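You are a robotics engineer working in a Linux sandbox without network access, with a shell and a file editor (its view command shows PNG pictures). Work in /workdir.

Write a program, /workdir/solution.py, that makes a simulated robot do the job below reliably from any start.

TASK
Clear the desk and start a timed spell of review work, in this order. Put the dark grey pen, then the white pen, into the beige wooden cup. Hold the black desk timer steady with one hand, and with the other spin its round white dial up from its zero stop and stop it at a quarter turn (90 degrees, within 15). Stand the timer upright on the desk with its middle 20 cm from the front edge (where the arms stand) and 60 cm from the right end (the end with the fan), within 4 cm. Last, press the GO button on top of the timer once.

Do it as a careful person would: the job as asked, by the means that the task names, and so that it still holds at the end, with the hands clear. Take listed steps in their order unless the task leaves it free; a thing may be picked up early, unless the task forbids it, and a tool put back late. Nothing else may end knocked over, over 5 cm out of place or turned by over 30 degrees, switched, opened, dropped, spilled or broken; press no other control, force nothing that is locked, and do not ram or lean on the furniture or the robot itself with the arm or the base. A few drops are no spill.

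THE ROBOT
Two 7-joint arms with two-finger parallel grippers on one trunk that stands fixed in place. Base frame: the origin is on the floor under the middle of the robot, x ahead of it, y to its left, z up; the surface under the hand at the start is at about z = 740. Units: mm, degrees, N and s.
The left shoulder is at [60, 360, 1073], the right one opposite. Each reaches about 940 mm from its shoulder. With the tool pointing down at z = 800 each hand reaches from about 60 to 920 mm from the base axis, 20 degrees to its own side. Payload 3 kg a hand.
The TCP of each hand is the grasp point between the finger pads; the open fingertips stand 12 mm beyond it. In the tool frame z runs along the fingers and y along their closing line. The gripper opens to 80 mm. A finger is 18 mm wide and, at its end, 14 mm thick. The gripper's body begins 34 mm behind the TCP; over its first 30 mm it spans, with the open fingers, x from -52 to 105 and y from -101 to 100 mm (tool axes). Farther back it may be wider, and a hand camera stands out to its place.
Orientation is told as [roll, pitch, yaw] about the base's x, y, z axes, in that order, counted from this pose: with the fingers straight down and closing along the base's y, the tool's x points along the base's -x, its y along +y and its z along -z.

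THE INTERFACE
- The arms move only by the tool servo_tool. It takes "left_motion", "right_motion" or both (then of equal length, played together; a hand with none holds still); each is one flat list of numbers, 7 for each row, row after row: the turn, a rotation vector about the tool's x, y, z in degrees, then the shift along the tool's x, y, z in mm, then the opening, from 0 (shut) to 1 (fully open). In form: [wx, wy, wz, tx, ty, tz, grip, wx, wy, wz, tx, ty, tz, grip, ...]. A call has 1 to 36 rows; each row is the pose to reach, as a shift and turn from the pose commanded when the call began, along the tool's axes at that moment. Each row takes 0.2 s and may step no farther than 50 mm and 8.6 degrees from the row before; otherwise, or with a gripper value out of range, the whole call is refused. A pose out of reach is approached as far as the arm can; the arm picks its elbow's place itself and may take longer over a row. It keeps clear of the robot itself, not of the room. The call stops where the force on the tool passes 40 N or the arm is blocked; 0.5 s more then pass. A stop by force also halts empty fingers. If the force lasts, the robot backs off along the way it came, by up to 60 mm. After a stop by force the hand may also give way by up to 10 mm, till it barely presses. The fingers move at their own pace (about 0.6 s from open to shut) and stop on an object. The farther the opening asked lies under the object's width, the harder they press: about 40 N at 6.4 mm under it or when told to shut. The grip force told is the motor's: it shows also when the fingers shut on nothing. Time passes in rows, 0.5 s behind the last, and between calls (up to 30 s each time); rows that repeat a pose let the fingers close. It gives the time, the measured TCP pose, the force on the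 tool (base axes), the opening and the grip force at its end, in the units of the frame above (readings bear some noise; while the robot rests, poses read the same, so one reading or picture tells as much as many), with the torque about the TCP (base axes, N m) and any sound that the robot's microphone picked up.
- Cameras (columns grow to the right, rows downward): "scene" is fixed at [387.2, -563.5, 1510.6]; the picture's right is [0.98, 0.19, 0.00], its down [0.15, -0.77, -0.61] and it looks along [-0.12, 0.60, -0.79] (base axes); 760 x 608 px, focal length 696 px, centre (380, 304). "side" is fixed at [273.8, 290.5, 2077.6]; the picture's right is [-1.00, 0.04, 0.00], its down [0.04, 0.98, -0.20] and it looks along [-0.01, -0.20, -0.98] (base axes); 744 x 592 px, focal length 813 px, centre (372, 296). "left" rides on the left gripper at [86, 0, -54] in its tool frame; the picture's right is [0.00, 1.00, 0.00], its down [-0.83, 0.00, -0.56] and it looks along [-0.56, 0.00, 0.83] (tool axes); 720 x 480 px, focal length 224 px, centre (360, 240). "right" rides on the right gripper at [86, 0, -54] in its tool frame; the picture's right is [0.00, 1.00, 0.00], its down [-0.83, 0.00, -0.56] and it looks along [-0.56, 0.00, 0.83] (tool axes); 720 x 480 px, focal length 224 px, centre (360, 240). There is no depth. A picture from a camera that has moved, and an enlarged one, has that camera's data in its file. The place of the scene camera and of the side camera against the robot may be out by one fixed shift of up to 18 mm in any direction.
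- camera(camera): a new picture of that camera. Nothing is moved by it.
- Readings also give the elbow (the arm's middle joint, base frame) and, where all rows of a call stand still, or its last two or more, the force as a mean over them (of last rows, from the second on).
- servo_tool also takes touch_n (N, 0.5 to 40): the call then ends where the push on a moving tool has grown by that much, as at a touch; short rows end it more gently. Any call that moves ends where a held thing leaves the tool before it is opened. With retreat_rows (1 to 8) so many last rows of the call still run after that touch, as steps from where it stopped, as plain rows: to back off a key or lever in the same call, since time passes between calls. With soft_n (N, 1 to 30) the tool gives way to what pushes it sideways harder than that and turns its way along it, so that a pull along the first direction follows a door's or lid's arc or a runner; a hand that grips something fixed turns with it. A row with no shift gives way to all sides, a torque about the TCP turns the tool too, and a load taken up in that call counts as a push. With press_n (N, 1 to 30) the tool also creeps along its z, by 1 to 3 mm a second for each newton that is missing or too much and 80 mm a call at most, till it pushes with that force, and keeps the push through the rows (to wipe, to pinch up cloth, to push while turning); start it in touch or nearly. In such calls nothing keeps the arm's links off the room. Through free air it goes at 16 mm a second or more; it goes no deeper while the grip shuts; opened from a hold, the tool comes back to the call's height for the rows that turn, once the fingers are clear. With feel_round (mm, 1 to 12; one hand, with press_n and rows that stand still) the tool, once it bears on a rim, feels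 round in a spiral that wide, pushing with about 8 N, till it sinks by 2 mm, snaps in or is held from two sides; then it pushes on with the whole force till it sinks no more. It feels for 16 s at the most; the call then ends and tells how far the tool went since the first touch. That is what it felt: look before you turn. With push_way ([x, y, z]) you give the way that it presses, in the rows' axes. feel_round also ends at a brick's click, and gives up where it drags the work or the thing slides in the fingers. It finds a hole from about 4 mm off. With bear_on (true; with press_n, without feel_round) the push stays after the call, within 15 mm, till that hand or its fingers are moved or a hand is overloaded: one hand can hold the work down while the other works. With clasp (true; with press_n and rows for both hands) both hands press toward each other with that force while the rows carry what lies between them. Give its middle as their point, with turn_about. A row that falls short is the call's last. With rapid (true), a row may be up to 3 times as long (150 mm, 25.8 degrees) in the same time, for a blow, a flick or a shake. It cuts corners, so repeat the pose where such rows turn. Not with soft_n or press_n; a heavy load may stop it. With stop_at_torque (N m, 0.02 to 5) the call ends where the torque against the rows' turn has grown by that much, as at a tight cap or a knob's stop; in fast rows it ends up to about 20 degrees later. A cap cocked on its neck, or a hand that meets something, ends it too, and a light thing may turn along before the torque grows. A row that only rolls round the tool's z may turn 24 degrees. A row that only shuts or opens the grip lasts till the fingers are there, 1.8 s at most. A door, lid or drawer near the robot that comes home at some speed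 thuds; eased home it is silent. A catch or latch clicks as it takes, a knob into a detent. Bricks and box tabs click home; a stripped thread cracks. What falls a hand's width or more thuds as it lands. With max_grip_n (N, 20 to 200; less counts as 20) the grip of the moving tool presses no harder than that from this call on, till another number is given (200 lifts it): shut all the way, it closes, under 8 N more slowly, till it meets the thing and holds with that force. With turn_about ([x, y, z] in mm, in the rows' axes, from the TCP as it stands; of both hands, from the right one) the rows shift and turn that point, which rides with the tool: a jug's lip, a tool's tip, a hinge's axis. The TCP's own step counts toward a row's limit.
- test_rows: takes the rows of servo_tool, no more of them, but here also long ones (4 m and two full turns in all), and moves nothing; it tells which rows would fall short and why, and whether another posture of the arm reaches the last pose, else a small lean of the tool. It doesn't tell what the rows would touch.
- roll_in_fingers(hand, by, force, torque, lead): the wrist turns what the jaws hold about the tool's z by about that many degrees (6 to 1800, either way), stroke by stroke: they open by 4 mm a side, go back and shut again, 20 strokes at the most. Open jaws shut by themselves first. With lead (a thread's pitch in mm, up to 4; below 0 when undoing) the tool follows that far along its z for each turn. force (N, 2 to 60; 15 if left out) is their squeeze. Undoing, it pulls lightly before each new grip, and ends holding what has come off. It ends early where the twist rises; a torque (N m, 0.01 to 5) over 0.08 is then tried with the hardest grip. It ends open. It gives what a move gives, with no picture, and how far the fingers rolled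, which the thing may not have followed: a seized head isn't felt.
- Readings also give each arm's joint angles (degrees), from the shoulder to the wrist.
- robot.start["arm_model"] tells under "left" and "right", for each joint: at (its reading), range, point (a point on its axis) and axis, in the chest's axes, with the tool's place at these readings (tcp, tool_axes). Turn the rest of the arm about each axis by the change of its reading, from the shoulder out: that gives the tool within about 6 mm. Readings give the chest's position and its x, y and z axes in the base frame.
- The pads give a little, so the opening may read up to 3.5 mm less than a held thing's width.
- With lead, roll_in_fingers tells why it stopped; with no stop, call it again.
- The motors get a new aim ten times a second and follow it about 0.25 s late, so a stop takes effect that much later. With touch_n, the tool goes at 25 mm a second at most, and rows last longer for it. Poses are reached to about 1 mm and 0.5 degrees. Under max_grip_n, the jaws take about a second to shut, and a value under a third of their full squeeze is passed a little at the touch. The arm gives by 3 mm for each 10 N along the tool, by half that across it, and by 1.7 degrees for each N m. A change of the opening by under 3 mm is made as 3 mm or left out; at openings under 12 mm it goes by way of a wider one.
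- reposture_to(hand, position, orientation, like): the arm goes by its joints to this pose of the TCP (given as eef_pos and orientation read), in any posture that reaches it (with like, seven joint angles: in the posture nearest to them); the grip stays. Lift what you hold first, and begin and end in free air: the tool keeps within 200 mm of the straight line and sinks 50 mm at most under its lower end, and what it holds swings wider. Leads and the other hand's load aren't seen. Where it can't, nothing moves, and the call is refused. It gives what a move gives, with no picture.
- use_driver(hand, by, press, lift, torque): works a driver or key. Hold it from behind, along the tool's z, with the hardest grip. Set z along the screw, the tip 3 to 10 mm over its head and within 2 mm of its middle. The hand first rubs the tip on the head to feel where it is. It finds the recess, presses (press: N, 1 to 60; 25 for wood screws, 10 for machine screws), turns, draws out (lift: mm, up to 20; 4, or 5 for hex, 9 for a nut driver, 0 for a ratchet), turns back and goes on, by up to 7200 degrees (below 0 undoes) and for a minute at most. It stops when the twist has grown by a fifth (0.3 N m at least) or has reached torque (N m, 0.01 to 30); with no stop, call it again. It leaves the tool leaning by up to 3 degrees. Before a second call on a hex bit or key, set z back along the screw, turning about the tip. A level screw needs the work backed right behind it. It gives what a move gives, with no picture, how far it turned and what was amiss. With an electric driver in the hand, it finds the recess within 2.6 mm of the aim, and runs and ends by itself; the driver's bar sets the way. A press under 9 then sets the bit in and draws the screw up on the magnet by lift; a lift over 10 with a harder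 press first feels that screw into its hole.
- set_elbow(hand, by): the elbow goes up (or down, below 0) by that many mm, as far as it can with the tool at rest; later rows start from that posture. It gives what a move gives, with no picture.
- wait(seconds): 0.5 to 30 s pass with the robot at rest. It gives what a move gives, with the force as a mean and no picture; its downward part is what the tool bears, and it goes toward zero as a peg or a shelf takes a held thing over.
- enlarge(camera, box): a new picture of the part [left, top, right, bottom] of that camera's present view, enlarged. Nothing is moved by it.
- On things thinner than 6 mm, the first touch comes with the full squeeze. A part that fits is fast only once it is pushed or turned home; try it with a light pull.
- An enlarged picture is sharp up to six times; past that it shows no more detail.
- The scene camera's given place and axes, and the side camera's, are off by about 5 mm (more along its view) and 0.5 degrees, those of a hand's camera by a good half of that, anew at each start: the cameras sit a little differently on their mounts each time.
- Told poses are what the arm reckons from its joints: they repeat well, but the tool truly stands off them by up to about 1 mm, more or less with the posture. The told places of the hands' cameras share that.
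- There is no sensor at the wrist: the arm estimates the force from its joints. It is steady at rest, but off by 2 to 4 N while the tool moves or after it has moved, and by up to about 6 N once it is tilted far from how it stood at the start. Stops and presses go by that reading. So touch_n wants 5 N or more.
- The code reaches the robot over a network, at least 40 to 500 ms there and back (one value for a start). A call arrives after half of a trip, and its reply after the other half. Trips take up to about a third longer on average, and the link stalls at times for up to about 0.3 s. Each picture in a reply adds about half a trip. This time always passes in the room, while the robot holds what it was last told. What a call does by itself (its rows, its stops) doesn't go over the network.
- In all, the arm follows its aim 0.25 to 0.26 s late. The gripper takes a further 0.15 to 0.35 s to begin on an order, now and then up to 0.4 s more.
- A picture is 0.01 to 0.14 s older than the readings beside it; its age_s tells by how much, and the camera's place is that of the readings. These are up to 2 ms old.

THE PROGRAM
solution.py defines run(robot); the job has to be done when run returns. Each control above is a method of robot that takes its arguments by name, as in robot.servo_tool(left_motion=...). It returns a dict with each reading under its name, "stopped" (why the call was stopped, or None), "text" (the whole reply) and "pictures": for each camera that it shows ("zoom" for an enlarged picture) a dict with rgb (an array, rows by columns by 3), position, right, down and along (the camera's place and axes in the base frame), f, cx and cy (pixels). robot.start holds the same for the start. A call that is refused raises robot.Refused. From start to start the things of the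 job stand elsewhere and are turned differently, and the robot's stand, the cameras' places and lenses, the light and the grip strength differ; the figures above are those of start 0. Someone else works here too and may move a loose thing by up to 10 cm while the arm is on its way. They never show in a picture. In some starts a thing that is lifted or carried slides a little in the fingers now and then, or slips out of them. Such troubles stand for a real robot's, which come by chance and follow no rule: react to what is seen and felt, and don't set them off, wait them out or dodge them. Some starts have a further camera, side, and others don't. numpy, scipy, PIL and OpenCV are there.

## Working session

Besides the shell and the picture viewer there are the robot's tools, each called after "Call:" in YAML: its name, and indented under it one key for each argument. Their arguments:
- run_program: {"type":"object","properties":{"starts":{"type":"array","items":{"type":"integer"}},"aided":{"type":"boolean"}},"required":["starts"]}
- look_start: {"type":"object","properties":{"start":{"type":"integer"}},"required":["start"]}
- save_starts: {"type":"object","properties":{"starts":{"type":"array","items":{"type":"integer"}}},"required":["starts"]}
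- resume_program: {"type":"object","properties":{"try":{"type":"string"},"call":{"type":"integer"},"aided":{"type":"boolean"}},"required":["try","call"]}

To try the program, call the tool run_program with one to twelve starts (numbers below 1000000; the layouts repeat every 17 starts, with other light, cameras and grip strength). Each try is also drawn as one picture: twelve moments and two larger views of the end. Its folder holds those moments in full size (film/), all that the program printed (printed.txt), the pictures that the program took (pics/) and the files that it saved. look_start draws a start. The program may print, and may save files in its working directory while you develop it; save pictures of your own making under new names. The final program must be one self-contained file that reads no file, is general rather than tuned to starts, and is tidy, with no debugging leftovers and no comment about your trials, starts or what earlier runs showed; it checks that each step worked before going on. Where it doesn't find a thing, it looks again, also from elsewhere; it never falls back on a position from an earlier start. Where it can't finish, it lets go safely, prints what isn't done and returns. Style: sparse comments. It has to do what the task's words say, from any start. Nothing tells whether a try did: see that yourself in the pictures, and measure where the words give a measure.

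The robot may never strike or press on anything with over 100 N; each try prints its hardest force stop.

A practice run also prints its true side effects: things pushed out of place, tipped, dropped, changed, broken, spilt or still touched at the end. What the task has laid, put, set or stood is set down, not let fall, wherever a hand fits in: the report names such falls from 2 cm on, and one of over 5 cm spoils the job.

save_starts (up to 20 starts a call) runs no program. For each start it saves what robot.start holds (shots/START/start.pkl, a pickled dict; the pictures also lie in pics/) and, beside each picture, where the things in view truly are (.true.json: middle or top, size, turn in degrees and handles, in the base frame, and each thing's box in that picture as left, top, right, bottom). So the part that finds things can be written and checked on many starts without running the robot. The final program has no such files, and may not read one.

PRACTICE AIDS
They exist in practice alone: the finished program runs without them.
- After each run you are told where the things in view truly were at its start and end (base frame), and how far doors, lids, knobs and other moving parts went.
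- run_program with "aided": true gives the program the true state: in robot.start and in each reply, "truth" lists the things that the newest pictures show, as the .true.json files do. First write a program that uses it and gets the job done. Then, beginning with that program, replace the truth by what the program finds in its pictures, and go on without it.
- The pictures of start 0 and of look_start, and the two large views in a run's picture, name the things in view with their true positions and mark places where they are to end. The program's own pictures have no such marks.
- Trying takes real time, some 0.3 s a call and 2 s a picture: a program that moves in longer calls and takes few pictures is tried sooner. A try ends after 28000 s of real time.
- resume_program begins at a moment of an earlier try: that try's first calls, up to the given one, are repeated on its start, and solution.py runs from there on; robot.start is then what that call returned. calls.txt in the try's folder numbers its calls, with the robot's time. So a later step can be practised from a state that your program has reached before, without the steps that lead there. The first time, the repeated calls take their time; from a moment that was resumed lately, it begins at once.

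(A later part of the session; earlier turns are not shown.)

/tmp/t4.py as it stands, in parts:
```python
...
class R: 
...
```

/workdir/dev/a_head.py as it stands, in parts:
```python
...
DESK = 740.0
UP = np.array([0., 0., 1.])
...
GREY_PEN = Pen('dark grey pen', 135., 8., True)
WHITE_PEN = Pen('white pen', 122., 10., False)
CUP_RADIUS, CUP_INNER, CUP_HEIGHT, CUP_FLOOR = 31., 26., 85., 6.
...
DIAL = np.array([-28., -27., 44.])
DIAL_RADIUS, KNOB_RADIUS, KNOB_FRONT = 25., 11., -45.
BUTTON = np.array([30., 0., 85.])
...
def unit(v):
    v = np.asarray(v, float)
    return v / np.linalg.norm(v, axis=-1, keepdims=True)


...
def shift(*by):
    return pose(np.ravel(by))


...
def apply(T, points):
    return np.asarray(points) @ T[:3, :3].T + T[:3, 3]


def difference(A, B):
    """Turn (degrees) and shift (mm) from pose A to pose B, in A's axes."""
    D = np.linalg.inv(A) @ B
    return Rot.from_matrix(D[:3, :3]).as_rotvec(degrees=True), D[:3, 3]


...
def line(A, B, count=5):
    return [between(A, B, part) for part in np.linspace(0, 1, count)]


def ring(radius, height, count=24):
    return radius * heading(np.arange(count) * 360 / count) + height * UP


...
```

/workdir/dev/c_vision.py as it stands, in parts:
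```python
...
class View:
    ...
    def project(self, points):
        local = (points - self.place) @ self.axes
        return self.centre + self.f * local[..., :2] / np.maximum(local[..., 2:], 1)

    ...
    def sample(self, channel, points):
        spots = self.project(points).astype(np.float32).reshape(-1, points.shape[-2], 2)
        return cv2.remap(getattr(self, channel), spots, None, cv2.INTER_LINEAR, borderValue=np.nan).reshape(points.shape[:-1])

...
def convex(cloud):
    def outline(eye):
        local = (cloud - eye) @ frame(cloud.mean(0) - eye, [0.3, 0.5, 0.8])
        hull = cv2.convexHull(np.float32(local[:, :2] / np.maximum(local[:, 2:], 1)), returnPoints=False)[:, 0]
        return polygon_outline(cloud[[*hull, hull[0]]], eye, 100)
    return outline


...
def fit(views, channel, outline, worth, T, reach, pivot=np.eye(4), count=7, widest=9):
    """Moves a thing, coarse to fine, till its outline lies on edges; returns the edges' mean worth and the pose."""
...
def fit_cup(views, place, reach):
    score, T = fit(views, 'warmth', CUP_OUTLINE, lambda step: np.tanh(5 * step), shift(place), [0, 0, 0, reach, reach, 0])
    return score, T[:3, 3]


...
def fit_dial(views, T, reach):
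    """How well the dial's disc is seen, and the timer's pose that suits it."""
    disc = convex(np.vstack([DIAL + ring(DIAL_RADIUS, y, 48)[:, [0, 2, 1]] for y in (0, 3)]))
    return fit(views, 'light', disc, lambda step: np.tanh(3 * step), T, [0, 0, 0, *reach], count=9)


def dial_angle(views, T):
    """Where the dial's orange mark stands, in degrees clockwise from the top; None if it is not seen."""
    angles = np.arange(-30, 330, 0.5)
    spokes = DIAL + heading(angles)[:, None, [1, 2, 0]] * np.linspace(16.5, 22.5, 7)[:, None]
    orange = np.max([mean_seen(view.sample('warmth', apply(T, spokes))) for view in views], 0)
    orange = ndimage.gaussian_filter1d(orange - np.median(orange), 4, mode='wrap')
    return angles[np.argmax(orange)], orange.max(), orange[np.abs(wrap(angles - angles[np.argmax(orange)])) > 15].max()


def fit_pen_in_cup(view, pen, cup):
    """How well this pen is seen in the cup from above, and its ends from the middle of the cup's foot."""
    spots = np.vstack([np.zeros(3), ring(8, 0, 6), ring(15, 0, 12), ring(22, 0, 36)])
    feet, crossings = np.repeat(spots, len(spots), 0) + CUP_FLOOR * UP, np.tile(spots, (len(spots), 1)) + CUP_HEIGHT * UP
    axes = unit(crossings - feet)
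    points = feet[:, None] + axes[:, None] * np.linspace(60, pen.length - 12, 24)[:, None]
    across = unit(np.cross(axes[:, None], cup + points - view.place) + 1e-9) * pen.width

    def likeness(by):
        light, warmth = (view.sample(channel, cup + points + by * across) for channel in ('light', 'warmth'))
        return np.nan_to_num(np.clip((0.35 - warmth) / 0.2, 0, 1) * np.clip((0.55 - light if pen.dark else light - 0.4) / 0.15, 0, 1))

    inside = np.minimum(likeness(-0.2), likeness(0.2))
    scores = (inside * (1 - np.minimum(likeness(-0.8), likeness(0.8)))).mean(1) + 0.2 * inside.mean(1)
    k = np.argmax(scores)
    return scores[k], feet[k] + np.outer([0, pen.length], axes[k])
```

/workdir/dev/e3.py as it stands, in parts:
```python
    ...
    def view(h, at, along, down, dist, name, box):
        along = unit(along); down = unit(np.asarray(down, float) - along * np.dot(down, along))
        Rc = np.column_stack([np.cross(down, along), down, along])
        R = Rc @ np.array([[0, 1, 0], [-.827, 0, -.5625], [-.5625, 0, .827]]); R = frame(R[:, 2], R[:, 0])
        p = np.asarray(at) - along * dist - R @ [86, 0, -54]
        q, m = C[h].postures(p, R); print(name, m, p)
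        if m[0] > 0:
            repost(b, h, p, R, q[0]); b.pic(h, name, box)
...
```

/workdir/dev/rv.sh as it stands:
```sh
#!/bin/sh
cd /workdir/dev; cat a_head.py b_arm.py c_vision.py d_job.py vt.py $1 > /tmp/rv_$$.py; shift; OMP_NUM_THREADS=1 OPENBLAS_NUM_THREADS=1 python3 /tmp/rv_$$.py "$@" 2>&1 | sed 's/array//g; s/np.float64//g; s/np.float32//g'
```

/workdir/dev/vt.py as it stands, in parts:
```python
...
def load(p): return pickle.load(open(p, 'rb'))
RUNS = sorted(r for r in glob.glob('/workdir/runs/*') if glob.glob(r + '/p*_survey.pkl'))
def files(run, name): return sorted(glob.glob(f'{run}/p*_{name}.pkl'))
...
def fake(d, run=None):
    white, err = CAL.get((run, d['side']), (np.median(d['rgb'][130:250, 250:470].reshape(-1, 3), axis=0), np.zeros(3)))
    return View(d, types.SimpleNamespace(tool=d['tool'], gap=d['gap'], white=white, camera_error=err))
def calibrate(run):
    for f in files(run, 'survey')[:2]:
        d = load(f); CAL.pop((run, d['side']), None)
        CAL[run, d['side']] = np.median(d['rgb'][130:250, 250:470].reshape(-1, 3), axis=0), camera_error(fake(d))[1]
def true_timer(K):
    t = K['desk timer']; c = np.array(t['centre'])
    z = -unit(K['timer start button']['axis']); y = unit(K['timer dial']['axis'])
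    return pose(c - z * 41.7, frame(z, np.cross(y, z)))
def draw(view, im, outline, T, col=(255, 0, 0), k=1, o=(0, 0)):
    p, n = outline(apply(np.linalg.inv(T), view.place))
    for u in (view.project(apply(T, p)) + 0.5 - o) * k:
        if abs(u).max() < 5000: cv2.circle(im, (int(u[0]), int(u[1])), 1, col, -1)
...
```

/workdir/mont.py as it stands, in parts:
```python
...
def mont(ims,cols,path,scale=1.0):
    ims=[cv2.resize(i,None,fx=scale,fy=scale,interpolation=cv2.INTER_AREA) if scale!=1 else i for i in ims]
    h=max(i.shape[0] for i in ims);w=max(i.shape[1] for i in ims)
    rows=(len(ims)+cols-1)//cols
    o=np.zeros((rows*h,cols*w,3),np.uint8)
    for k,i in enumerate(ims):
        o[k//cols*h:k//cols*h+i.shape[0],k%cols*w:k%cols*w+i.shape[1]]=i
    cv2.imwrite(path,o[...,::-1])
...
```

```bash
cd /workdir; cat > dev/v12.py <<'EOF'
ims=[]
for run in RUNS:
    calibrate(run)
    fs=files(run,'dial')
    for a,b in zip(fs[::2],fs[1::2]):
        ds=[load(a),load(b)]
        vs=[fake(d,run) for d in ds]
        T=true_timer(ds[1]['truth'])
        T0=T@shift(np.random.uniform(-4,4,3))
        s,F=fit_dial(vs,T0,[8,8,8])
        print(run[-11:], round(float(s),2), difference(T,F)[1], np.array(dial_angle(vs,F))*[1,10,10], round(ds[1]['truth']['timer dial']['now'],1), [round(float(dial_angle([v],F)[0])) for v in vs])
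        if len(ims)<8:
            for v,d in zip(vs,ds):
                im=d['rgb'].copy(); u=v.project(apply(F,DIAL)).astype(int)
                o=u-70; im=cv2.resize(im[max(o[1],0):o[1]+140,o[0]:o[0]+140],None,fx=2.5,fy=2.5)
                disc = convex(np.vstack([DIAL + ring(DIAL_RADIUS, y, 48)[:, [0, 2, 1]] for y in (0, 3)]))
                draw(v,im,disc,F,k=2.5,o=o); ims.append(im)
mont(ims,4,'/workdir/v/a.png')
EOF
sh dev/rv.sh v12.py
```

```text
/007_start1 0.5 [2.1 5.5 1. ] [0.5 7.4 0.4] 0.0 [0, -8]
/007_start1 0.44 [-0.2  2.9  0. ] [86.   5.8  0.2] 89.8 [88, 86]
/007_start2 0.37 [0.1 3.3 0.7] [-3.5  5.3  0.4] 0.0 [4, -4]
/007_start2 0.38 [0.1 2.1 1.4] [3.  4.8 0.3] 0.0 [3, -4]
/007_start2 0.36 [0.  2.1 1.2] [85.5  5.3  0.3] 89.8 [92, 86]
/007_start3 0.49 [3.8 6.3 1.5] [1.  8.  0.4] 0.0 [1, -18]
/007_start3 0.52 [4.2 7.1 1. ] [81.   2.8  0.4] 90.1 [90, 81]
/008_start0 0.74 [ 1.5  4.7 -1.1] [0.  4.7 0.3] 0.0 [0, 2]
/008_start0 0.82 [ 1.2  4.3 -0.8] [86.5  5.2  0.3] 89.8 [92, 86]
/008_start4 0.82 [0.7 2.  0.2] [0.  2.2 0.3] 0.0 [0, 0]
/008_start4 0.82 [ 0.7  2.1 -0.4] [87.5  2.3  0.3] 90.1 [92, 88]
/008_start5 0.76 [0.2 2.7 1. ] [3.  4.  0.2] 0.0 [3, -2]
/008_start5 0.76 [0.3 2.6 1.6] [87.5  3.8  0.2] 88.1 [88, 88]
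/009_start5 0.75 [-0.1  2.6  1.7] [3.  3.5 0.2] 0.0 [3, -4]
/009_start5 0.74 [0.3 2.3 1.7] [88.5  3.7  0.2] 90.1 [90, 88]
/009_start6 0.7 [ 0.6  3.4 -0. ] [1.  3.6 0.4] 0.1 [1, 0]
/009_start6 0.7 [1.3 4.7 0.5] [84.   3.8  0.4] 89.6 [90, 84]
/009_start7 0.73 [ 1.2  5.  -1.1] [-0.5  2.2  0.3] 0.0 [0, 2]
/009_start7 0.69 [ 1.1  4.7 -1.1] [85.5  2.9  0.3] 89.7 [92, 86]
/009_start8 0.57 [-0.7  2.9  1. ] [2.5 2.6 0.2] 0.1 [2, 1]
/009_start8 0.56 [-0.4  2.8  0.8] [88.   6.1  0.3] 89.7 [96, 88]
010_start10 0.64 [-0.3  0.6 -0.1] [1.5 2.9 0.3] 0.0 [2, -5]
010_start10 0.67 [-0.1  1.2  0.1] [86.   3.1  0.3] 89.7 [90, 86]
010_start11 0.61 [-2.1  3.6  1.2] [6.  1.9 0.2] 0.0 [6, 0]
010_start11 0.6 [-1.8  3.9  1.3] [89.   5.5  0.2] 90.2 [94, 89]
010_start22 0.54 [-2.   6.1  3.1] [13.   1.7  0.8] 0.0 [13, 0]
010_start22 0.56 [0.1 3.8 0.8] [86.   3.9  0.3] 89.7 [90, 86]
/010_start9 0.83 [ 0.1  1.6 -0.7] [3.5 4.3 0.2] 0.0 [4, -1]
/010_start9 0.81 [ 0.2  1.7 -0.2] [89.5  3.   0.2] 90.0 [90, 90]
013_start12 0.74 [ 3.1  4.1 -0.4] [-2.   1.9  0.2] 0.0 [-2, -1]
013_start12 0.74 [ 3.2  4.4 -0.5] [87.5  5.9  0.3] 90.0 [92, 88]
013_start13 0.83 [ 2.   3.8 -1. ] [-0.5  1.9  0.2] 0.0 [0, 0]
013_start13 0.88 [ 2.1  5.2 -0. ] [86.   4.9  0.4] 89.9 [92, 86]
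013_start14 0.73 [-0.3  1.1  0.6] [2.  2.7 0.3] 0.0 [2, -4]
013_start14 0.76 [-0.7  0.6  0.3] [91.5  2.7  0.3] 90.7 [90, 92]
013_start15 0.68 [-0.4  1.9  0.8] [3.  1.3 0.2] 0.0 [4, -2]
013_start15 0.67 [-0.7  2.6  1.4] [89.5  3.   0.3] 89.9 [93, 90]
013_start16 0.77 [-0.6  1.4  0.9] [3.5 2.3 0.1] 0.0 [4, -3]
013_start16 0.83 [-1.5  1.6  1. ] [88.5  2.1  0.2] 90.0 [91, 88]
013_start23 0.64 [2.6 1.8 1.4] [-2.   1.1  0.2] 0.0 [-2, 0]
013_start23 0.66 [2.5 2.3 1.3] [89.   3.4  0.2] 89.9 [94, 89]
```

View /workdir/v/a.png

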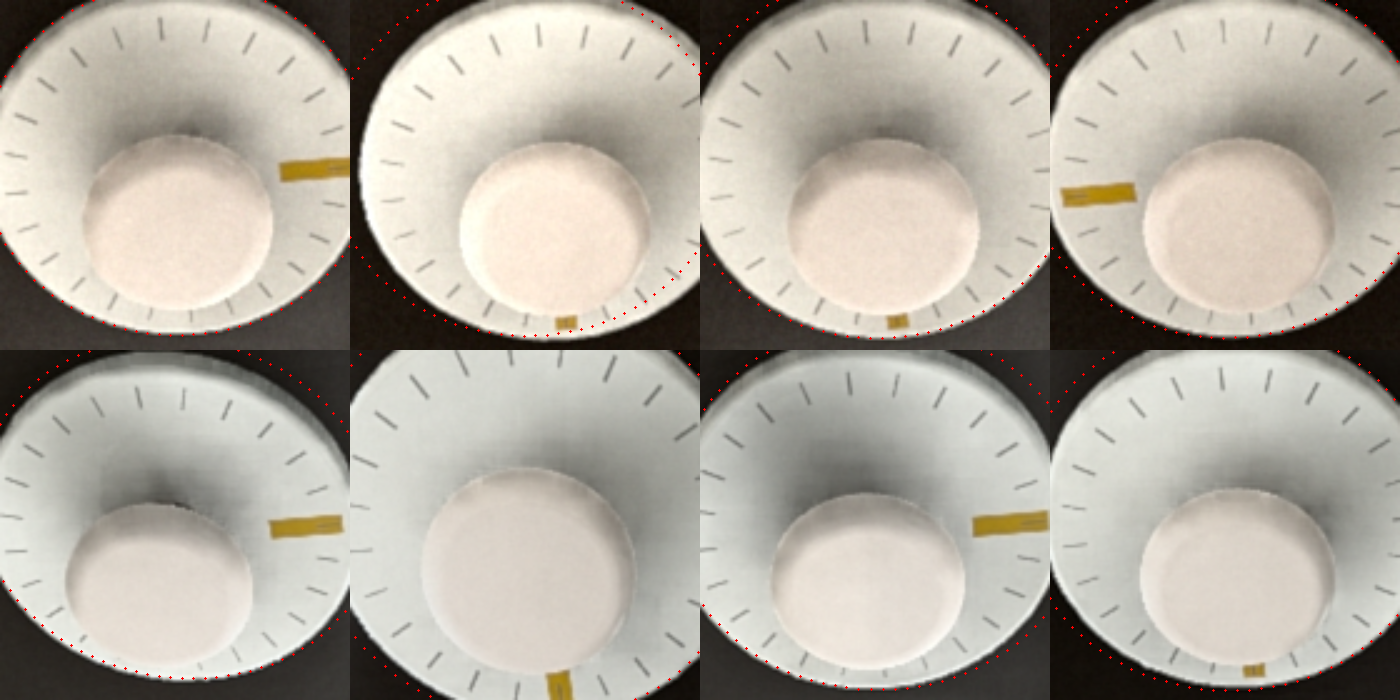

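```bash
cd /workdir; cat > dev/v13.py <<'EOF'
data=[]
for run in RUNS[3:]:
    calibrate(run)
    fs=files(run,'dial')
    for a,b in zip(fs[::2],fs[1::2]):
        ds=[load(a),load(b)]
        vs=[fake(d,run) for d in ds]
        data.append((vs,ds,true_timer(ds[1]['truth'])))
print(data[-1][1][1]['truth']['timer dial'], data[-1][0][0].f, np.linalg.inv(data[-1][2])@np.r_[data[-1][1][1]['truth']['timer dial']['centre'],1])
for r in (23,23.5,24,24.5,25):
  for th in (3,5):
    disc = convex(np.vstack([DIAL + ring(r, y, 48)[:, [0, 2, 1]] for y in (0, th)]))
    res=[]
    for vs,ds,T in data[::2]:
        s,F=fit(vs,'light',disc,lambda step: np.tanh(3*step),T,[0,0,0,8,8,8],count=9)
        res.append([s*10,*difference(T,F)[1]])
    print(r,th,np.mean(res,0),np.std(res,0))
ims=[]
for vs,ds,T in data[-4:]:
    s,F=fit_dial(vs,T,[8,8,8])
    for v,d in zip(vs,ds):
        im=d['rgb'].copy(); u=v.project(apply(F,DIAL)).astype(int)
        o=u-50; im=cv2.resize(im[max(o[1],0):o[1]+100,o[0]:o[0]+100],None,fx=3.5,fy=3.5)
        disc = convex(np.vstack([DIAL + ring(DIAL_RADIUS, y, 48)[:, [0, 2, 1]] for y in (0, 3)]))
        draw(v,im,disc,F,k=3.5,o=o); ims.append(im)
mont(ims,4,'/workdir/v/a.png')
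EOF
sh dev/rv.sh v13.py
```

```text
{'name': 'timer dial', 'centre': [465.0, 37.0, 816.0], 'handles': [[470.0, 31.0, 823.0]], 'moves': 'turns', 'axis': [-0.49, 0.59, -0.64], 'pivot': [462.0, 40.0, 813.0], 'now': 89.9, 'shut_open': [0.0, 300.0]} 223.6 [-27.2 -28.4  44.3   1. ]
23 3 [ 8.1 -0.6 -0.1 -0.2] [1.  1.1 1.  0.9]
23 5 [ 8.5 -0.3 -0.1 -0.2] [0.8 1.4 1.2 0.9]
23.5 3 [ 8.9 -0.2  0.7 -0.2] [0.7 1.4 1.2 0.9]
23.5 5 [ 9.  -0.1  0.6 -0.2] [0.5 1.4 1.3 0.9]
24 3 [ 9.1 -0.   1.6 -0.1] [0.5 1.3 1.2 0.8]
24 5 [ 8.7  0.   1.3 -0. ] [0.6 1.3 1.3 0.8]
24.5 3 [8.4 0.2 2.2 0.1] [0.7 1.3 1.3 0.8]
24.5 5 [7.6 0.2 2.  0.2] [0.8 1.5 1.4 0.9]
25 3 [7.1 0.3 2.9 0.5] [0.8 1.5 1.4 1.1]
25 5 [6.3 0.5 3.8 0.9] [0.7 1.7 2.  1.6]
```

View /workdir/v/a.png

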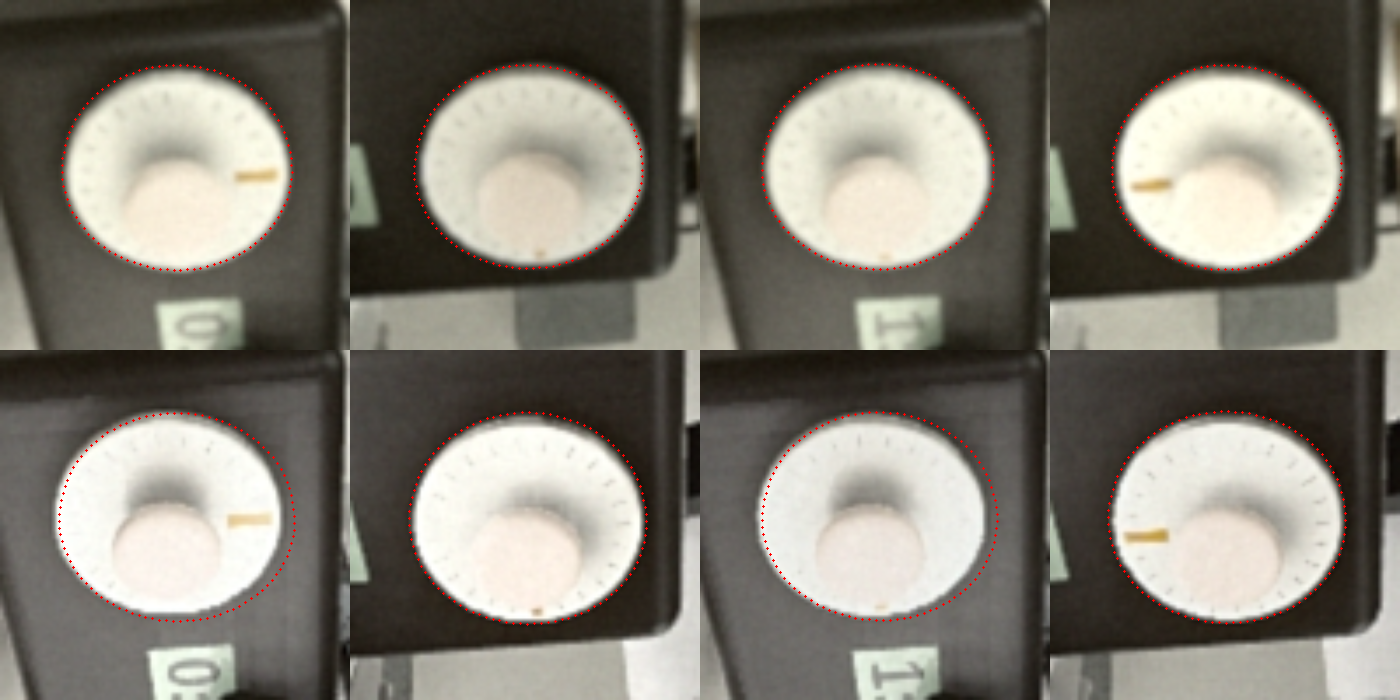

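```bash
cd /workdir; sed -i 's/DIAL_RADIUS, KNOB_RADIUS, KNOB_FRONT = 25., 11., -45./DIAL_RADIUS, KNOB_RADIUS, KNOB_FRONT = 23.5, 11., -45./' dev/a_head.py
sed -i 's/for y in (0, 3)\]))/for y in (0, 4)]))/; s/np.linspace(16.5, 22.5, 7)/np.linspace(14.5, 20.5, 7)/' dev/c_vision.py
cat > dev/v14.py <<'EOF'
res=[];ims=[]
for run in RUNS[3:]:
    calibrate(run)
    fs=files(run,'dial')
    for a,b in zip(fs[::2],fs[1::2]):
        ds=[load(a),load(b)]
        vs=[fake(d,run) for d in ds]
        T=true_timer(ds[1]['truth'])
        s,F=fit_dial(vs,T@shift(np.random.uniform(-4,4,3)),[8,8,8])
        a=dial_angle(vs,F)
        res.append([s*10,*difference(T,F)[1],a[0]-ds[1]['truth']['timer dial']['now'],a[1]*10,a[2]*10])
res=np.array(res); print(res.min(0),res.mean(0),res.max(0),sep='\n')
for run in RUNS:
    calibrate(run)
    for f in files(run,'standdial'):
        d=load(f); v=fake(d,run); T=true_timer(d['truth'])
        s,F=fit_dial([v],T@shift(np.random.uniform(-4,4,3)*[1,.5,1]),[8,0,8])
        print(run[-11:],round(float(s),2),difference(T,F)[1],np.array(dial_angle([v],F))*[1,10,10],d['truth']['timer dial']['now'])
        im=d['rgb'].copy(); disc = convex(np.vstack([DIAL + ring(DIAL_RADIUS, y, 48)[:, [0, 2, 1]] for y in (0, 4)])); draw(v,im,disc,F); ims.append(im)
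mont(ims[:6],3,'/workdir/v/a.png',0.6)
ims=[]
for run in RUNS:
    calibrate(run)
    for f in files(run,'cuptop'):
        d=load(f); v=fake(d,run); K=d['truth']; cup=np.array([*K['wooden pen cup']['centre'][:2],DESK])
        cs,c=fit_cup([v],cup+np.random.uniform(-5,5,3)*[1,1,0],12)
        out=[];im=d['rgb'].copy()
        for pen in (GREY_PEN,WHITE_PEN):
            s,ends=fit_pen_in_cup(v,pen,c); t=K['pen%d'%pen.length]; inside=t['foot_top_z'][1]>800
            out.append(f"{'IN ' if inside else 'out'} {s:.2f} "+(str(c+ends.mean(0)-t['centre']) if inside else ''))
            u=v.project(c+ends).astype(int); cv2.line(im,tuple(u[0]),tuple(u[1]),(255,0,0) if pen.dark else (0,0,255),1)
        print(run[-11:],round(float(cs),2),(c-cup)[:2],*out)
        ims.append(im[40:400,180:540])
mont(ims[-18:],6,'/workdir/v/b.png',0.7)
EOF
sh dev/rv.sh v14.py
```

```text
[ 7.  -2.  -1.9 -1.9 -4.5  1.9  0.1]
[ 9.  -0.1  0.7 -0.1 -0.2  4.4  0.3]
[9.8 2.8 3.  1.5 3.3 7.2 0.4]
/008_start0 0.51 [-0.6 -0.4 -2.9] [93.5  8.4  0.5] 89.8
/008_start4 0.79 [ 0.6 -1.4  0.8] [91.5  7.1  0.5] 90.1
/008_start5 0.54 [ 0.  -0.2 -2.4] [91.5  7.5  0.6] 88.1
/009_start6 0.51 [ 0.   1.6 -2.5] [93.5  8.7  0.5] 89.6
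/009_start7 0.73 [-0.1 -0.8 -2.8] [92.   7.   0.6] 89.7
/009_start8 0.63 [-1.1 -0.3  0.3] [91.   8.   0.5] 89.7
010_start10 0.82 [-1.3 -0.7 -1. ] [91.5  8.2  0.5] 89.7
010_start11 0.85 [-1.   1.3 -0.6] [92.   8.8  0.5] 90.2
010_start22 0.48 [-2.1 -1.8  1.2] [88.5  8.1  0.5] 89.7
/010_start9 0.49 [-1.7  1.3 -2.8] [94.5  8.2  0.5] 90.0
013_start12 0.65 [ 2.2 -1.  -2.8] [92.   8.3  0.5] 90.0
013_start13 0.8 [1.5 0.5 1.5] [91.5  7.6  0.6] 89.9
013_start14 0.8 [-1.4 -0.9  1.2] [92.   6.8  0.5] 90.7
013_start15 0.52 [-1.5 -1.9  2.3] [89.5  8.   0.5] 89.9
013_start16 0.77 [-0.1 -0.5  0.6] [91.5  7.4  0.5] 90.0
013_start23 0.79 [ 0.8  0.4 -1.3] [92.   7.9  0.6] 89.9
/007_start1 0.3 [-1.2 -0.5] IN  1.03 [ -1.4 -11.2   6.4] out 0.36 
/007_start1 0.29 [-0.9 -1. ] IN  1.20 [ -2.5 -11.7   6.5] IN  1.20 [-3.7  4.1  6.3]
/007_start2 0.41 [-1.4  0.1] IN  1.13 [-11.6  -6.5   9.4] out 0.33 
/007_start2 0.41 [-0.7 -0.1] IN  1.20 [0.8 0.1 9.2] IN  1.15 [-4.7 -0.9  0.7]
/007_start3 0.54 [-1.3  0.1] IN  1.20 [ 0.2 -0.8  9.2] out 0.43 
/007_start3 0.53 [-1.6 -0.4] IN  1.16 [-3.6 -7.3  9.2] IN  1.20 [-6.6 -0.4  0. ]
/008_start0 0.34 [-1.7  1.4] out 0.04  out 0.27 
/008_start0 0.35 [-0.1 -1.8] out 0.46  IN  1.20 [ 1.9 -2.9  2.6]
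/008_start4 0.27 [0.4 0.1] IN  1.01 [-1.1  1.6  2.2] out 0.37 
/008_start4 0.32 [ 2.1 -2. ] IN  1.16 [-1.9 -6.1  2.5] IN  1.20 [-3.3 -4.   6.9]
/008_start5 0.42 [-0.3 -2.6] out 0.04  out 0.25 
/008_start5 0.36 [-0.4 -2.5] out 0.47  IN  1.20 [ 5.4 -5.2  6.9]
/009_start5 0.37 [-0.4 -2.2] IN  1.20 [-5.4 -5.7  9.5] out 0.36 
/009_start5 0.32 [-0.2 -2.5] IN  1.20 [-4.2 -7.   9.5] IN  1.20 [-6.9 -4.1  6.8]
/009_start6 0.42 [ 0.2 -0.3] IN  1.20 [ 0.5 -6.   2.4] out 0.31 
/009_start6 0.41 [-0.  0.] IN  1.20 [ 1.8 -4.6  2.5] IN  1.20 [-1.7 -3.1  0.1]
/009_start7 0.42 [ 2.4 -1.5] IN  1.20 [-0.6 -5.6  2.5] out 0.32 
/009_start7 0.54 [ 0.4 -2.6] IN  1.20 [-2.1 -5.8  2.2] IN  1.20 [-1.9 -2.9  3.1]
/009_start8 0.42 [5.4 2.6] IN  1.20 [6.3 4.6 1.2] out 0.27 
/009_start8 0.39 [5.2 2.7] IN  1.02 [6.2 4.7 1.2] IN  1.20 [-3.4 15.7  7.7]
010_start10 0.35 [2.6 1.7] IN  0.86 [-8.8 -4.3  9.4] out 0.29 
010_start10 0.36 [-0.6 -0.6] IN  1.19 [-12.3  -6.1   9.5] IN  1.20 [-1.8  2.4  0.7]
010_start11 0.42 [3.4 1.1] IN  1.00 [ 0.9 -3.5  2.4] out 0.25 
010_start11 0.42 [3.4 1. ] IN  0.98 [ 0.5 -3.1  2.5] IN  1.20 [-7.8  9.8  4.9]
010_start22 0.45 [2.1 1.7] IN  1.20 [-1.9 -4.2  9.2] out 0.35 
010_start22 0.54 [-0.6  0.3] IN  1.20 [-1.6  2.4  9.5] IN  1.20 [-1.  -7.3  3.2]
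010_start25 0.51 [-1.9  2.2] IN  0.81 [-3.4  4.7  2.2] out 0.36 
/010_start9 0.42 [ 1.3 -2.3] IN  1.20 [-2.5  0.9  2.5] out 0.32 
013_start12 0.39 [ 3.3 -1.2] IN  0.70 [-2.1 -5.2  3.4] out 0.36 
013_start12 0.4 [4.6 0.4] IN  1.18 [-0.9 -4.6  4.4] IN  1.20 [-0.4  5.4  2. ]
013_start13 0.31 [ 0.2 -2.8] IN  1.12 [-4.7  0.3  2.5] out 0.31 
013_start13 0.43 [ 0.4 -0.9] IN  1.20 [-3.9  1.3  2.2] IN  1.20 [-2.5  0.9  0.7]
013_start14 0.38 [-1.1 -0.4] IN  0.97 [1.3 2.1 2.2] out 0.31 
013_start14 0.32 [-1.3 -0.6] IN  1.09 [ 2.3 -3.6  6.2] IN  1.20 [-9.8 -0.3  3.8]
013_start15 0.53 [1.3 2.6] IN  0.89 [ 6.  12.8  6.4] out 0.31 
013_start15 0.51 [1.6 3. ] IN  0.97 [9.8 9.7 6.4] IN  1.15 [7.2 7.7 1. ]
013_start16 0.33 [-1.8 -0.4] IN  1.20 [-3.5  4.8  2.4] out 0.31 
013_start16 0.32 [-1.9 -0.1] IN  1.20 [-6.   2.8  2.5] IN  1.20 [-1.3  4.2  0.8]
013_start23 0.43 [ 0.3 -0.5] IN  1.20 [ 0.3 -0.5  2.2] out 0.32 
013_start23 0.36 [ 3.6 -1. ] IN  0.86 [-3.1 -1.7  3.4] IN  1.20 [-1.1 -1.7  6.7]
```

View /workdir/v/b.png

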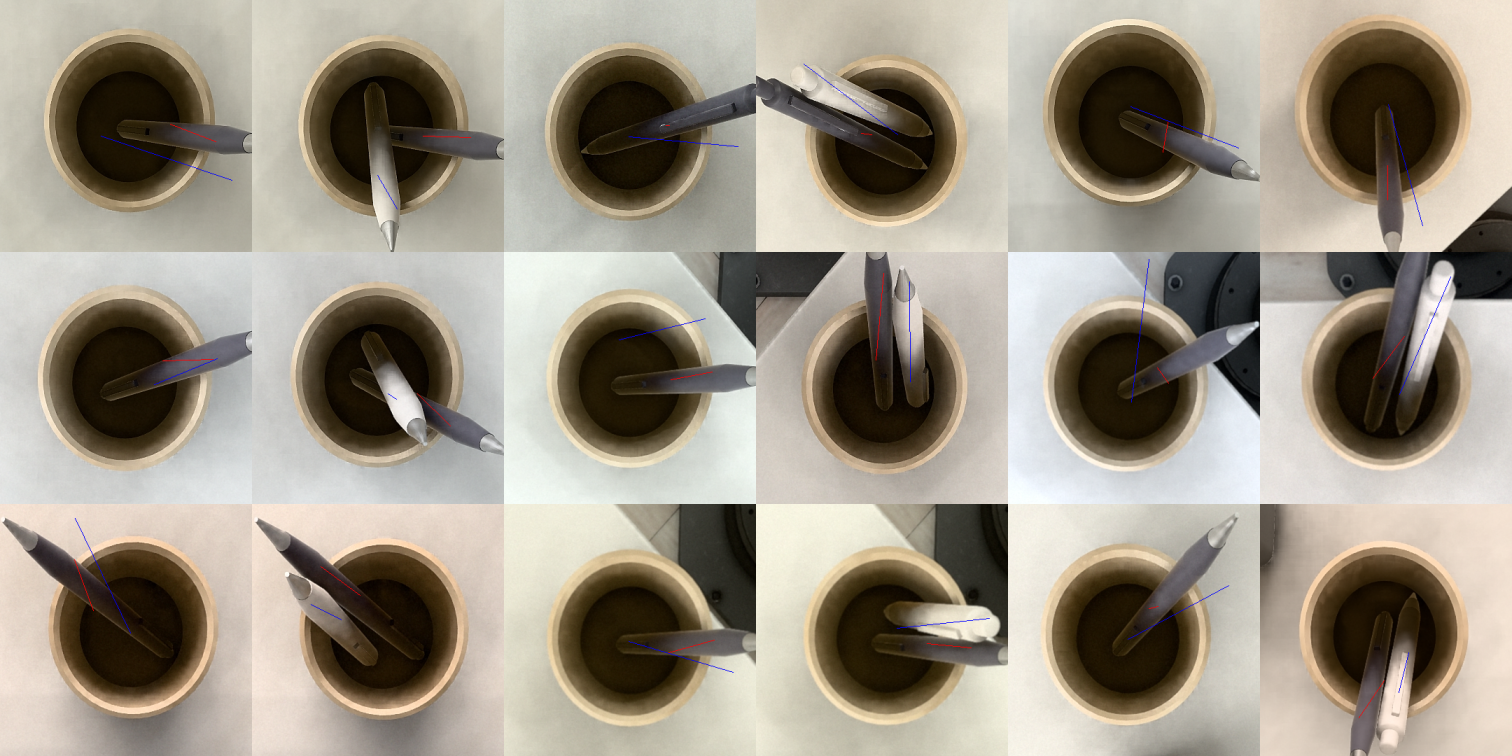

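```bash
cd /workdir; python3 - <<'EOF'
p='dev/c_vision.py'; s=open(p).read()
i=s.index('def fit_pen_in_cup')
s=s[:i]+'''def fit_pen_in_cup(view, pen, cup):
    """How much of this pen is seen in the cup from above, and its ends from the middle of the cup's foot."""
    floor = np.vstack([np.zeros(3), ring(8, 0, 6), ring(15, 0, 12), ring(22, 0, 18)]) + CUP_FLOOR * UP
    mouth = np.vstack([ring(8, 0, 12), ring(15, 0, 24), ring(22, 0, 72)]) + CUP_HEIGHT * UP
    feet = np.repeat(floor, len(mouth), 0)
    axes = unit(np.tile(mouth, (len(floor), 1)) - feet)
    points = cup + feet[:, None] + axes[:, None] * np.linspace(45, pen.length - 12, 24)[:, None]
    across = np.cross(axes[:, None], unit(points - view.place))
    extent = np.linalg.norm(across, axis=2)

    def likeness(by):
        light, warmth = (view.sample(channel, points + by * pen.width * across / extent[..., None]) for channel in ('light', 'warmth'))
        return np.clip((0.35 - warmth) / 0.2, 0, 1) * np.clip((0.55 - light if pen.dark else light - 0.3) / 0.15, 0, 1)

    inside = np.minimum(likeness(-0.25), likeness(0.25))
    evidence = inside * (1.2 - np.minimum(likeness(-0.8), likeness(0.8))) - 0.4 * (1 - inside)
    scores = np.nan_to_num(evidence * extent).mean(1)
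    k = np.argmax(scores)
    return scores[k], feet[k] + np.outer([0, pen.length], axes[k])
'''
open(p,'w').write(s)
s=open('dev/v14.py').read()
s=s[s.index("ims=[]\nfor run in RUNS:\n    calibrate(run)\n    for f in files(run,'cuptop')"):]
s=s.replace("print(run[-11:],round(float(cs),2),(c-cup)[:2],*out)","pass").replace("            u=v.project","            R.setdefault((pen.dark,inside),[]).append([s*100,*(c+ends.mean(0)-t['centre'])*inside])\n            u=v.project")
open('dev/v15.py','w').write("R={}\n"+s+"for k,r in R.items(): r=np.array(r); print(k,np.sort(r[:,0]).round(), np.sort(np.linalg.norm(r[:,1:3],axis=1)).round(),r[:,3].mean())\n")
EOF
sh dev/rv.sh v15.py
```

```text
(True, True) [11. 12. 15. 21. 22. 22. 23. 25. 25. 26. 26. 28. 29. 30. 30. 31. 32. 34. 35. 36. 36. 36. 37. 38. 38. 38. 39. 41. 41. 43. 43. 44. 45. 46. 46. 48.] [ 0.  1.  1.  1.  1.  2.  2.  2.  2.  2.  2.  2.  3.  3.  3.  3.  3.  3.  3.  3.  3.  3.  4.  4.  5.  5.  5.  5.  6.  6.  6.  7.  7.  9.  9. 10.] 0.5446645310091722
(False, False) [-0. -0. -0. -0. -0. -0. -0. -0. -0.  0.  1.  1.  3.  3.  5.  5.  8.  8.  9. 11. 14.] [0. 0. 0. 0. 0. 0. 0. 0. 0. 0. 0. 0. 0. 0. 0. 0. 0. 0. 0. 0. 0.] 0.0
(False, True) [24. 27. 28. 31. 38. 42. 42. 42. 43. 45. 46. 47. 48. 50. 50. 52. 52. 53. 55.] [1. 1. 1. 1. 2. 2. 3. 3. 3. 3. 4. 4. 4. 4. 4. 5. 5. 6. 9.] -0.8158668338494109
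(True, False) [-0. -0. -0.  2.] [0. 0. 0. 0.] 0.0
```

View /workdir/v/b.png

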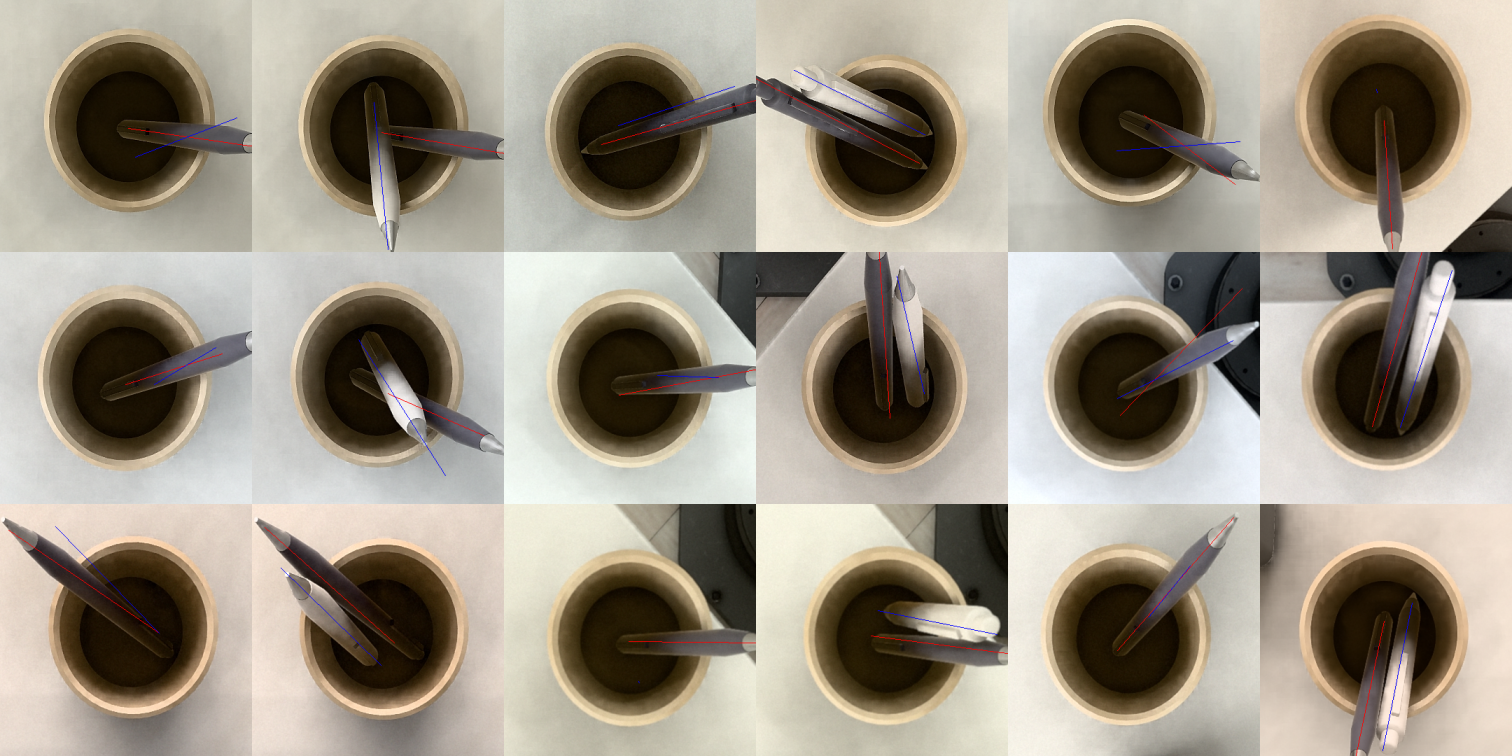

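```bash
cd /workdir; for t in "0.7 0.4" "0.8 0.45" "0.75 0.5"; do set -- $t; sed -i -E "s/\(0\.[0-9]+ - light if pen.dark else light - 0\.[0-9]+\)/($1 - light if pen.dark else light - $2)/" dev/c_vision.py; echo $t; sh dev/rv.sh v15.py | sed 's/\. / /g; s/  */ /g'; done
```

```text
0.7 0.4
(True, True) [24 26 27 33 34 34 36 36 37 37 38 38 38 40 40 42 42 42 43 44 45 46 46 47 47 47 48 48 48 52 53 56 58 58 58 61.] [ 0 1 1 2 2 2 2 2 2 2 2 3 3 3 3 3 3 3 4 4 4 4 4 4 4 5 5 5 6 6 7 7 8 9 10 12.] 0.009900686084190764
(False, False) [-0 -0 -0 -0 -0 -0 -0 -0 -0 -0 -0 -0 -0 -0 0 0 1 1 1 1 2.] [0 0 0 0 0 0 0 0 0 0 0 0 0 0 0 0 0 0 0 0 0.] 0.0
(False, True) [21 22 23 26 32 34 35 38 41 43 44 44 46 48 49 49 50 50 54.] [1 1 1 2 2 3 3 4 4 6 6 6 6 6 6 7 7 7 9.] -0.0343726940017596
(True, False) [-0 -0 4 9.] [0 0 0 0.] 0.0
0.8 0.45
(True, True) [25 26 27 32 33 34 35 36 36 36 37 38 38 40 40 40 42 43 43 43 44 46 46 46 47 48 48 49 51 52 54 56 57 58 59 62.] [ 0 1 1 1 1 1 2 2 2 2 2 3 3 3 3 3 3 3 4 4 4 4 4 4 5 5 5 5 5 7 7 7 8 10 12 16.] 0.13524921281823923
(False, False) [-0 -0 -0 -0 -0 -0 -0 -0 -0 -0 -0 -0 -0 0 0 0 1 1 2 2 3.] [0 0 0 0 0 0 0 0 0 0 0 0 0 0 0 0 0 0 0 0 0.] 0.0
(False, True) [15 19 21 24 28 31 32 36 37 41 42 43 43 43 48 49 49 50 52.] [ 1 1 1 1 2 3 3 4 6 6 6 6 7 7 7 8 9 9 10.] -0.04152307502705586
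(True, False) [-0 -0 12 12.] [0 0 0 0.] 0.0
0.75 0.5
(True, True) [24 26 27 32 32 34 36 37 37 37 37 37 38 39 39 41 41 42 42 44 45 47 47 48 48 48 48 51 51 54 55 55 57 57 58 61.] [ 1 1 1 1 1 2 2 2 2 2 3 3 3 3 3 3 3 3 3 4 4 4 4 4 5 5 5 5 6 7 7 8 10 10 12 16.] 0.3872038650630556
(False, False) [-0 -0 -0 -0 -0 -0 -0 -0 -0 -0 -0 -0 -0 0 0 0 1 1 2 2 4.] [0 0 0 0 0 0 0 0 0 0 0 0 0 0 0 0 0 0 0 0 0.] 0.0
(False, True) [ 7 18 19 24 26 29 31 32 37 38 40 40 41 41 46 47 47 50 51.] [ 1 2 3 3 3 3 4 6 6 6 7 7 8 8 9 9 10 10 10.] 0.6954008915560651
(True, False) [-0 -0 8 11.] [0 0 0 0.] 0.0
```

```bash
cd /workdir; sed -i -E "s/\(0\.[0-9]+ - light if pen.dark else light - 0\.[0-9]+\)/(0.7 - light if pen.dark else light - 0.4)/" dev/c_vision.py
cat > dev/v16.py <<'EOF'
ims=[]
for run in (RUNS[-1],RUNS[-3]):
    for f in files(run,'survey')[:2]:
        d=load(f); ims.append(d['rgb'])
    print([(k,np.array(t['centre']).round().tolist(),t.get('size')) for k,t in d['truth'].items() if 'size' in t and 'centre' in t])
mont(ims,2,'/workdir/v/a.png')
EOF
sh dev/rv.sh v16.py
```

```text
[('pen135', [406.0, 200.0, 744.0], [135.0, 8.0, 9.0]), ('wooden pen cup', [458.0, -176.0, 782.0], [62.0, 62.0, 85.0]), ('pen122', [337.0, -337.0, 745.0], [122.0, 10.0, 10.0]), ('desk timer', [519.0, -61.0, 782.0], [125.0, 45.0, 83.0])]
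[('pen135', [433.0, 192.0, 744.0], [135.0, 8.0, 9.0]), ('wooden pen cup', [520.0, -307.0, 782.0], [62.0, 62.0, 85.0]), ('pen122', [591.0, 23.0, 745.0], [122.0, 10.0, 10.0]), ('desk timer', [497.0, -47.0, 782.0], [125.0, 45.0, 83.0])]
```

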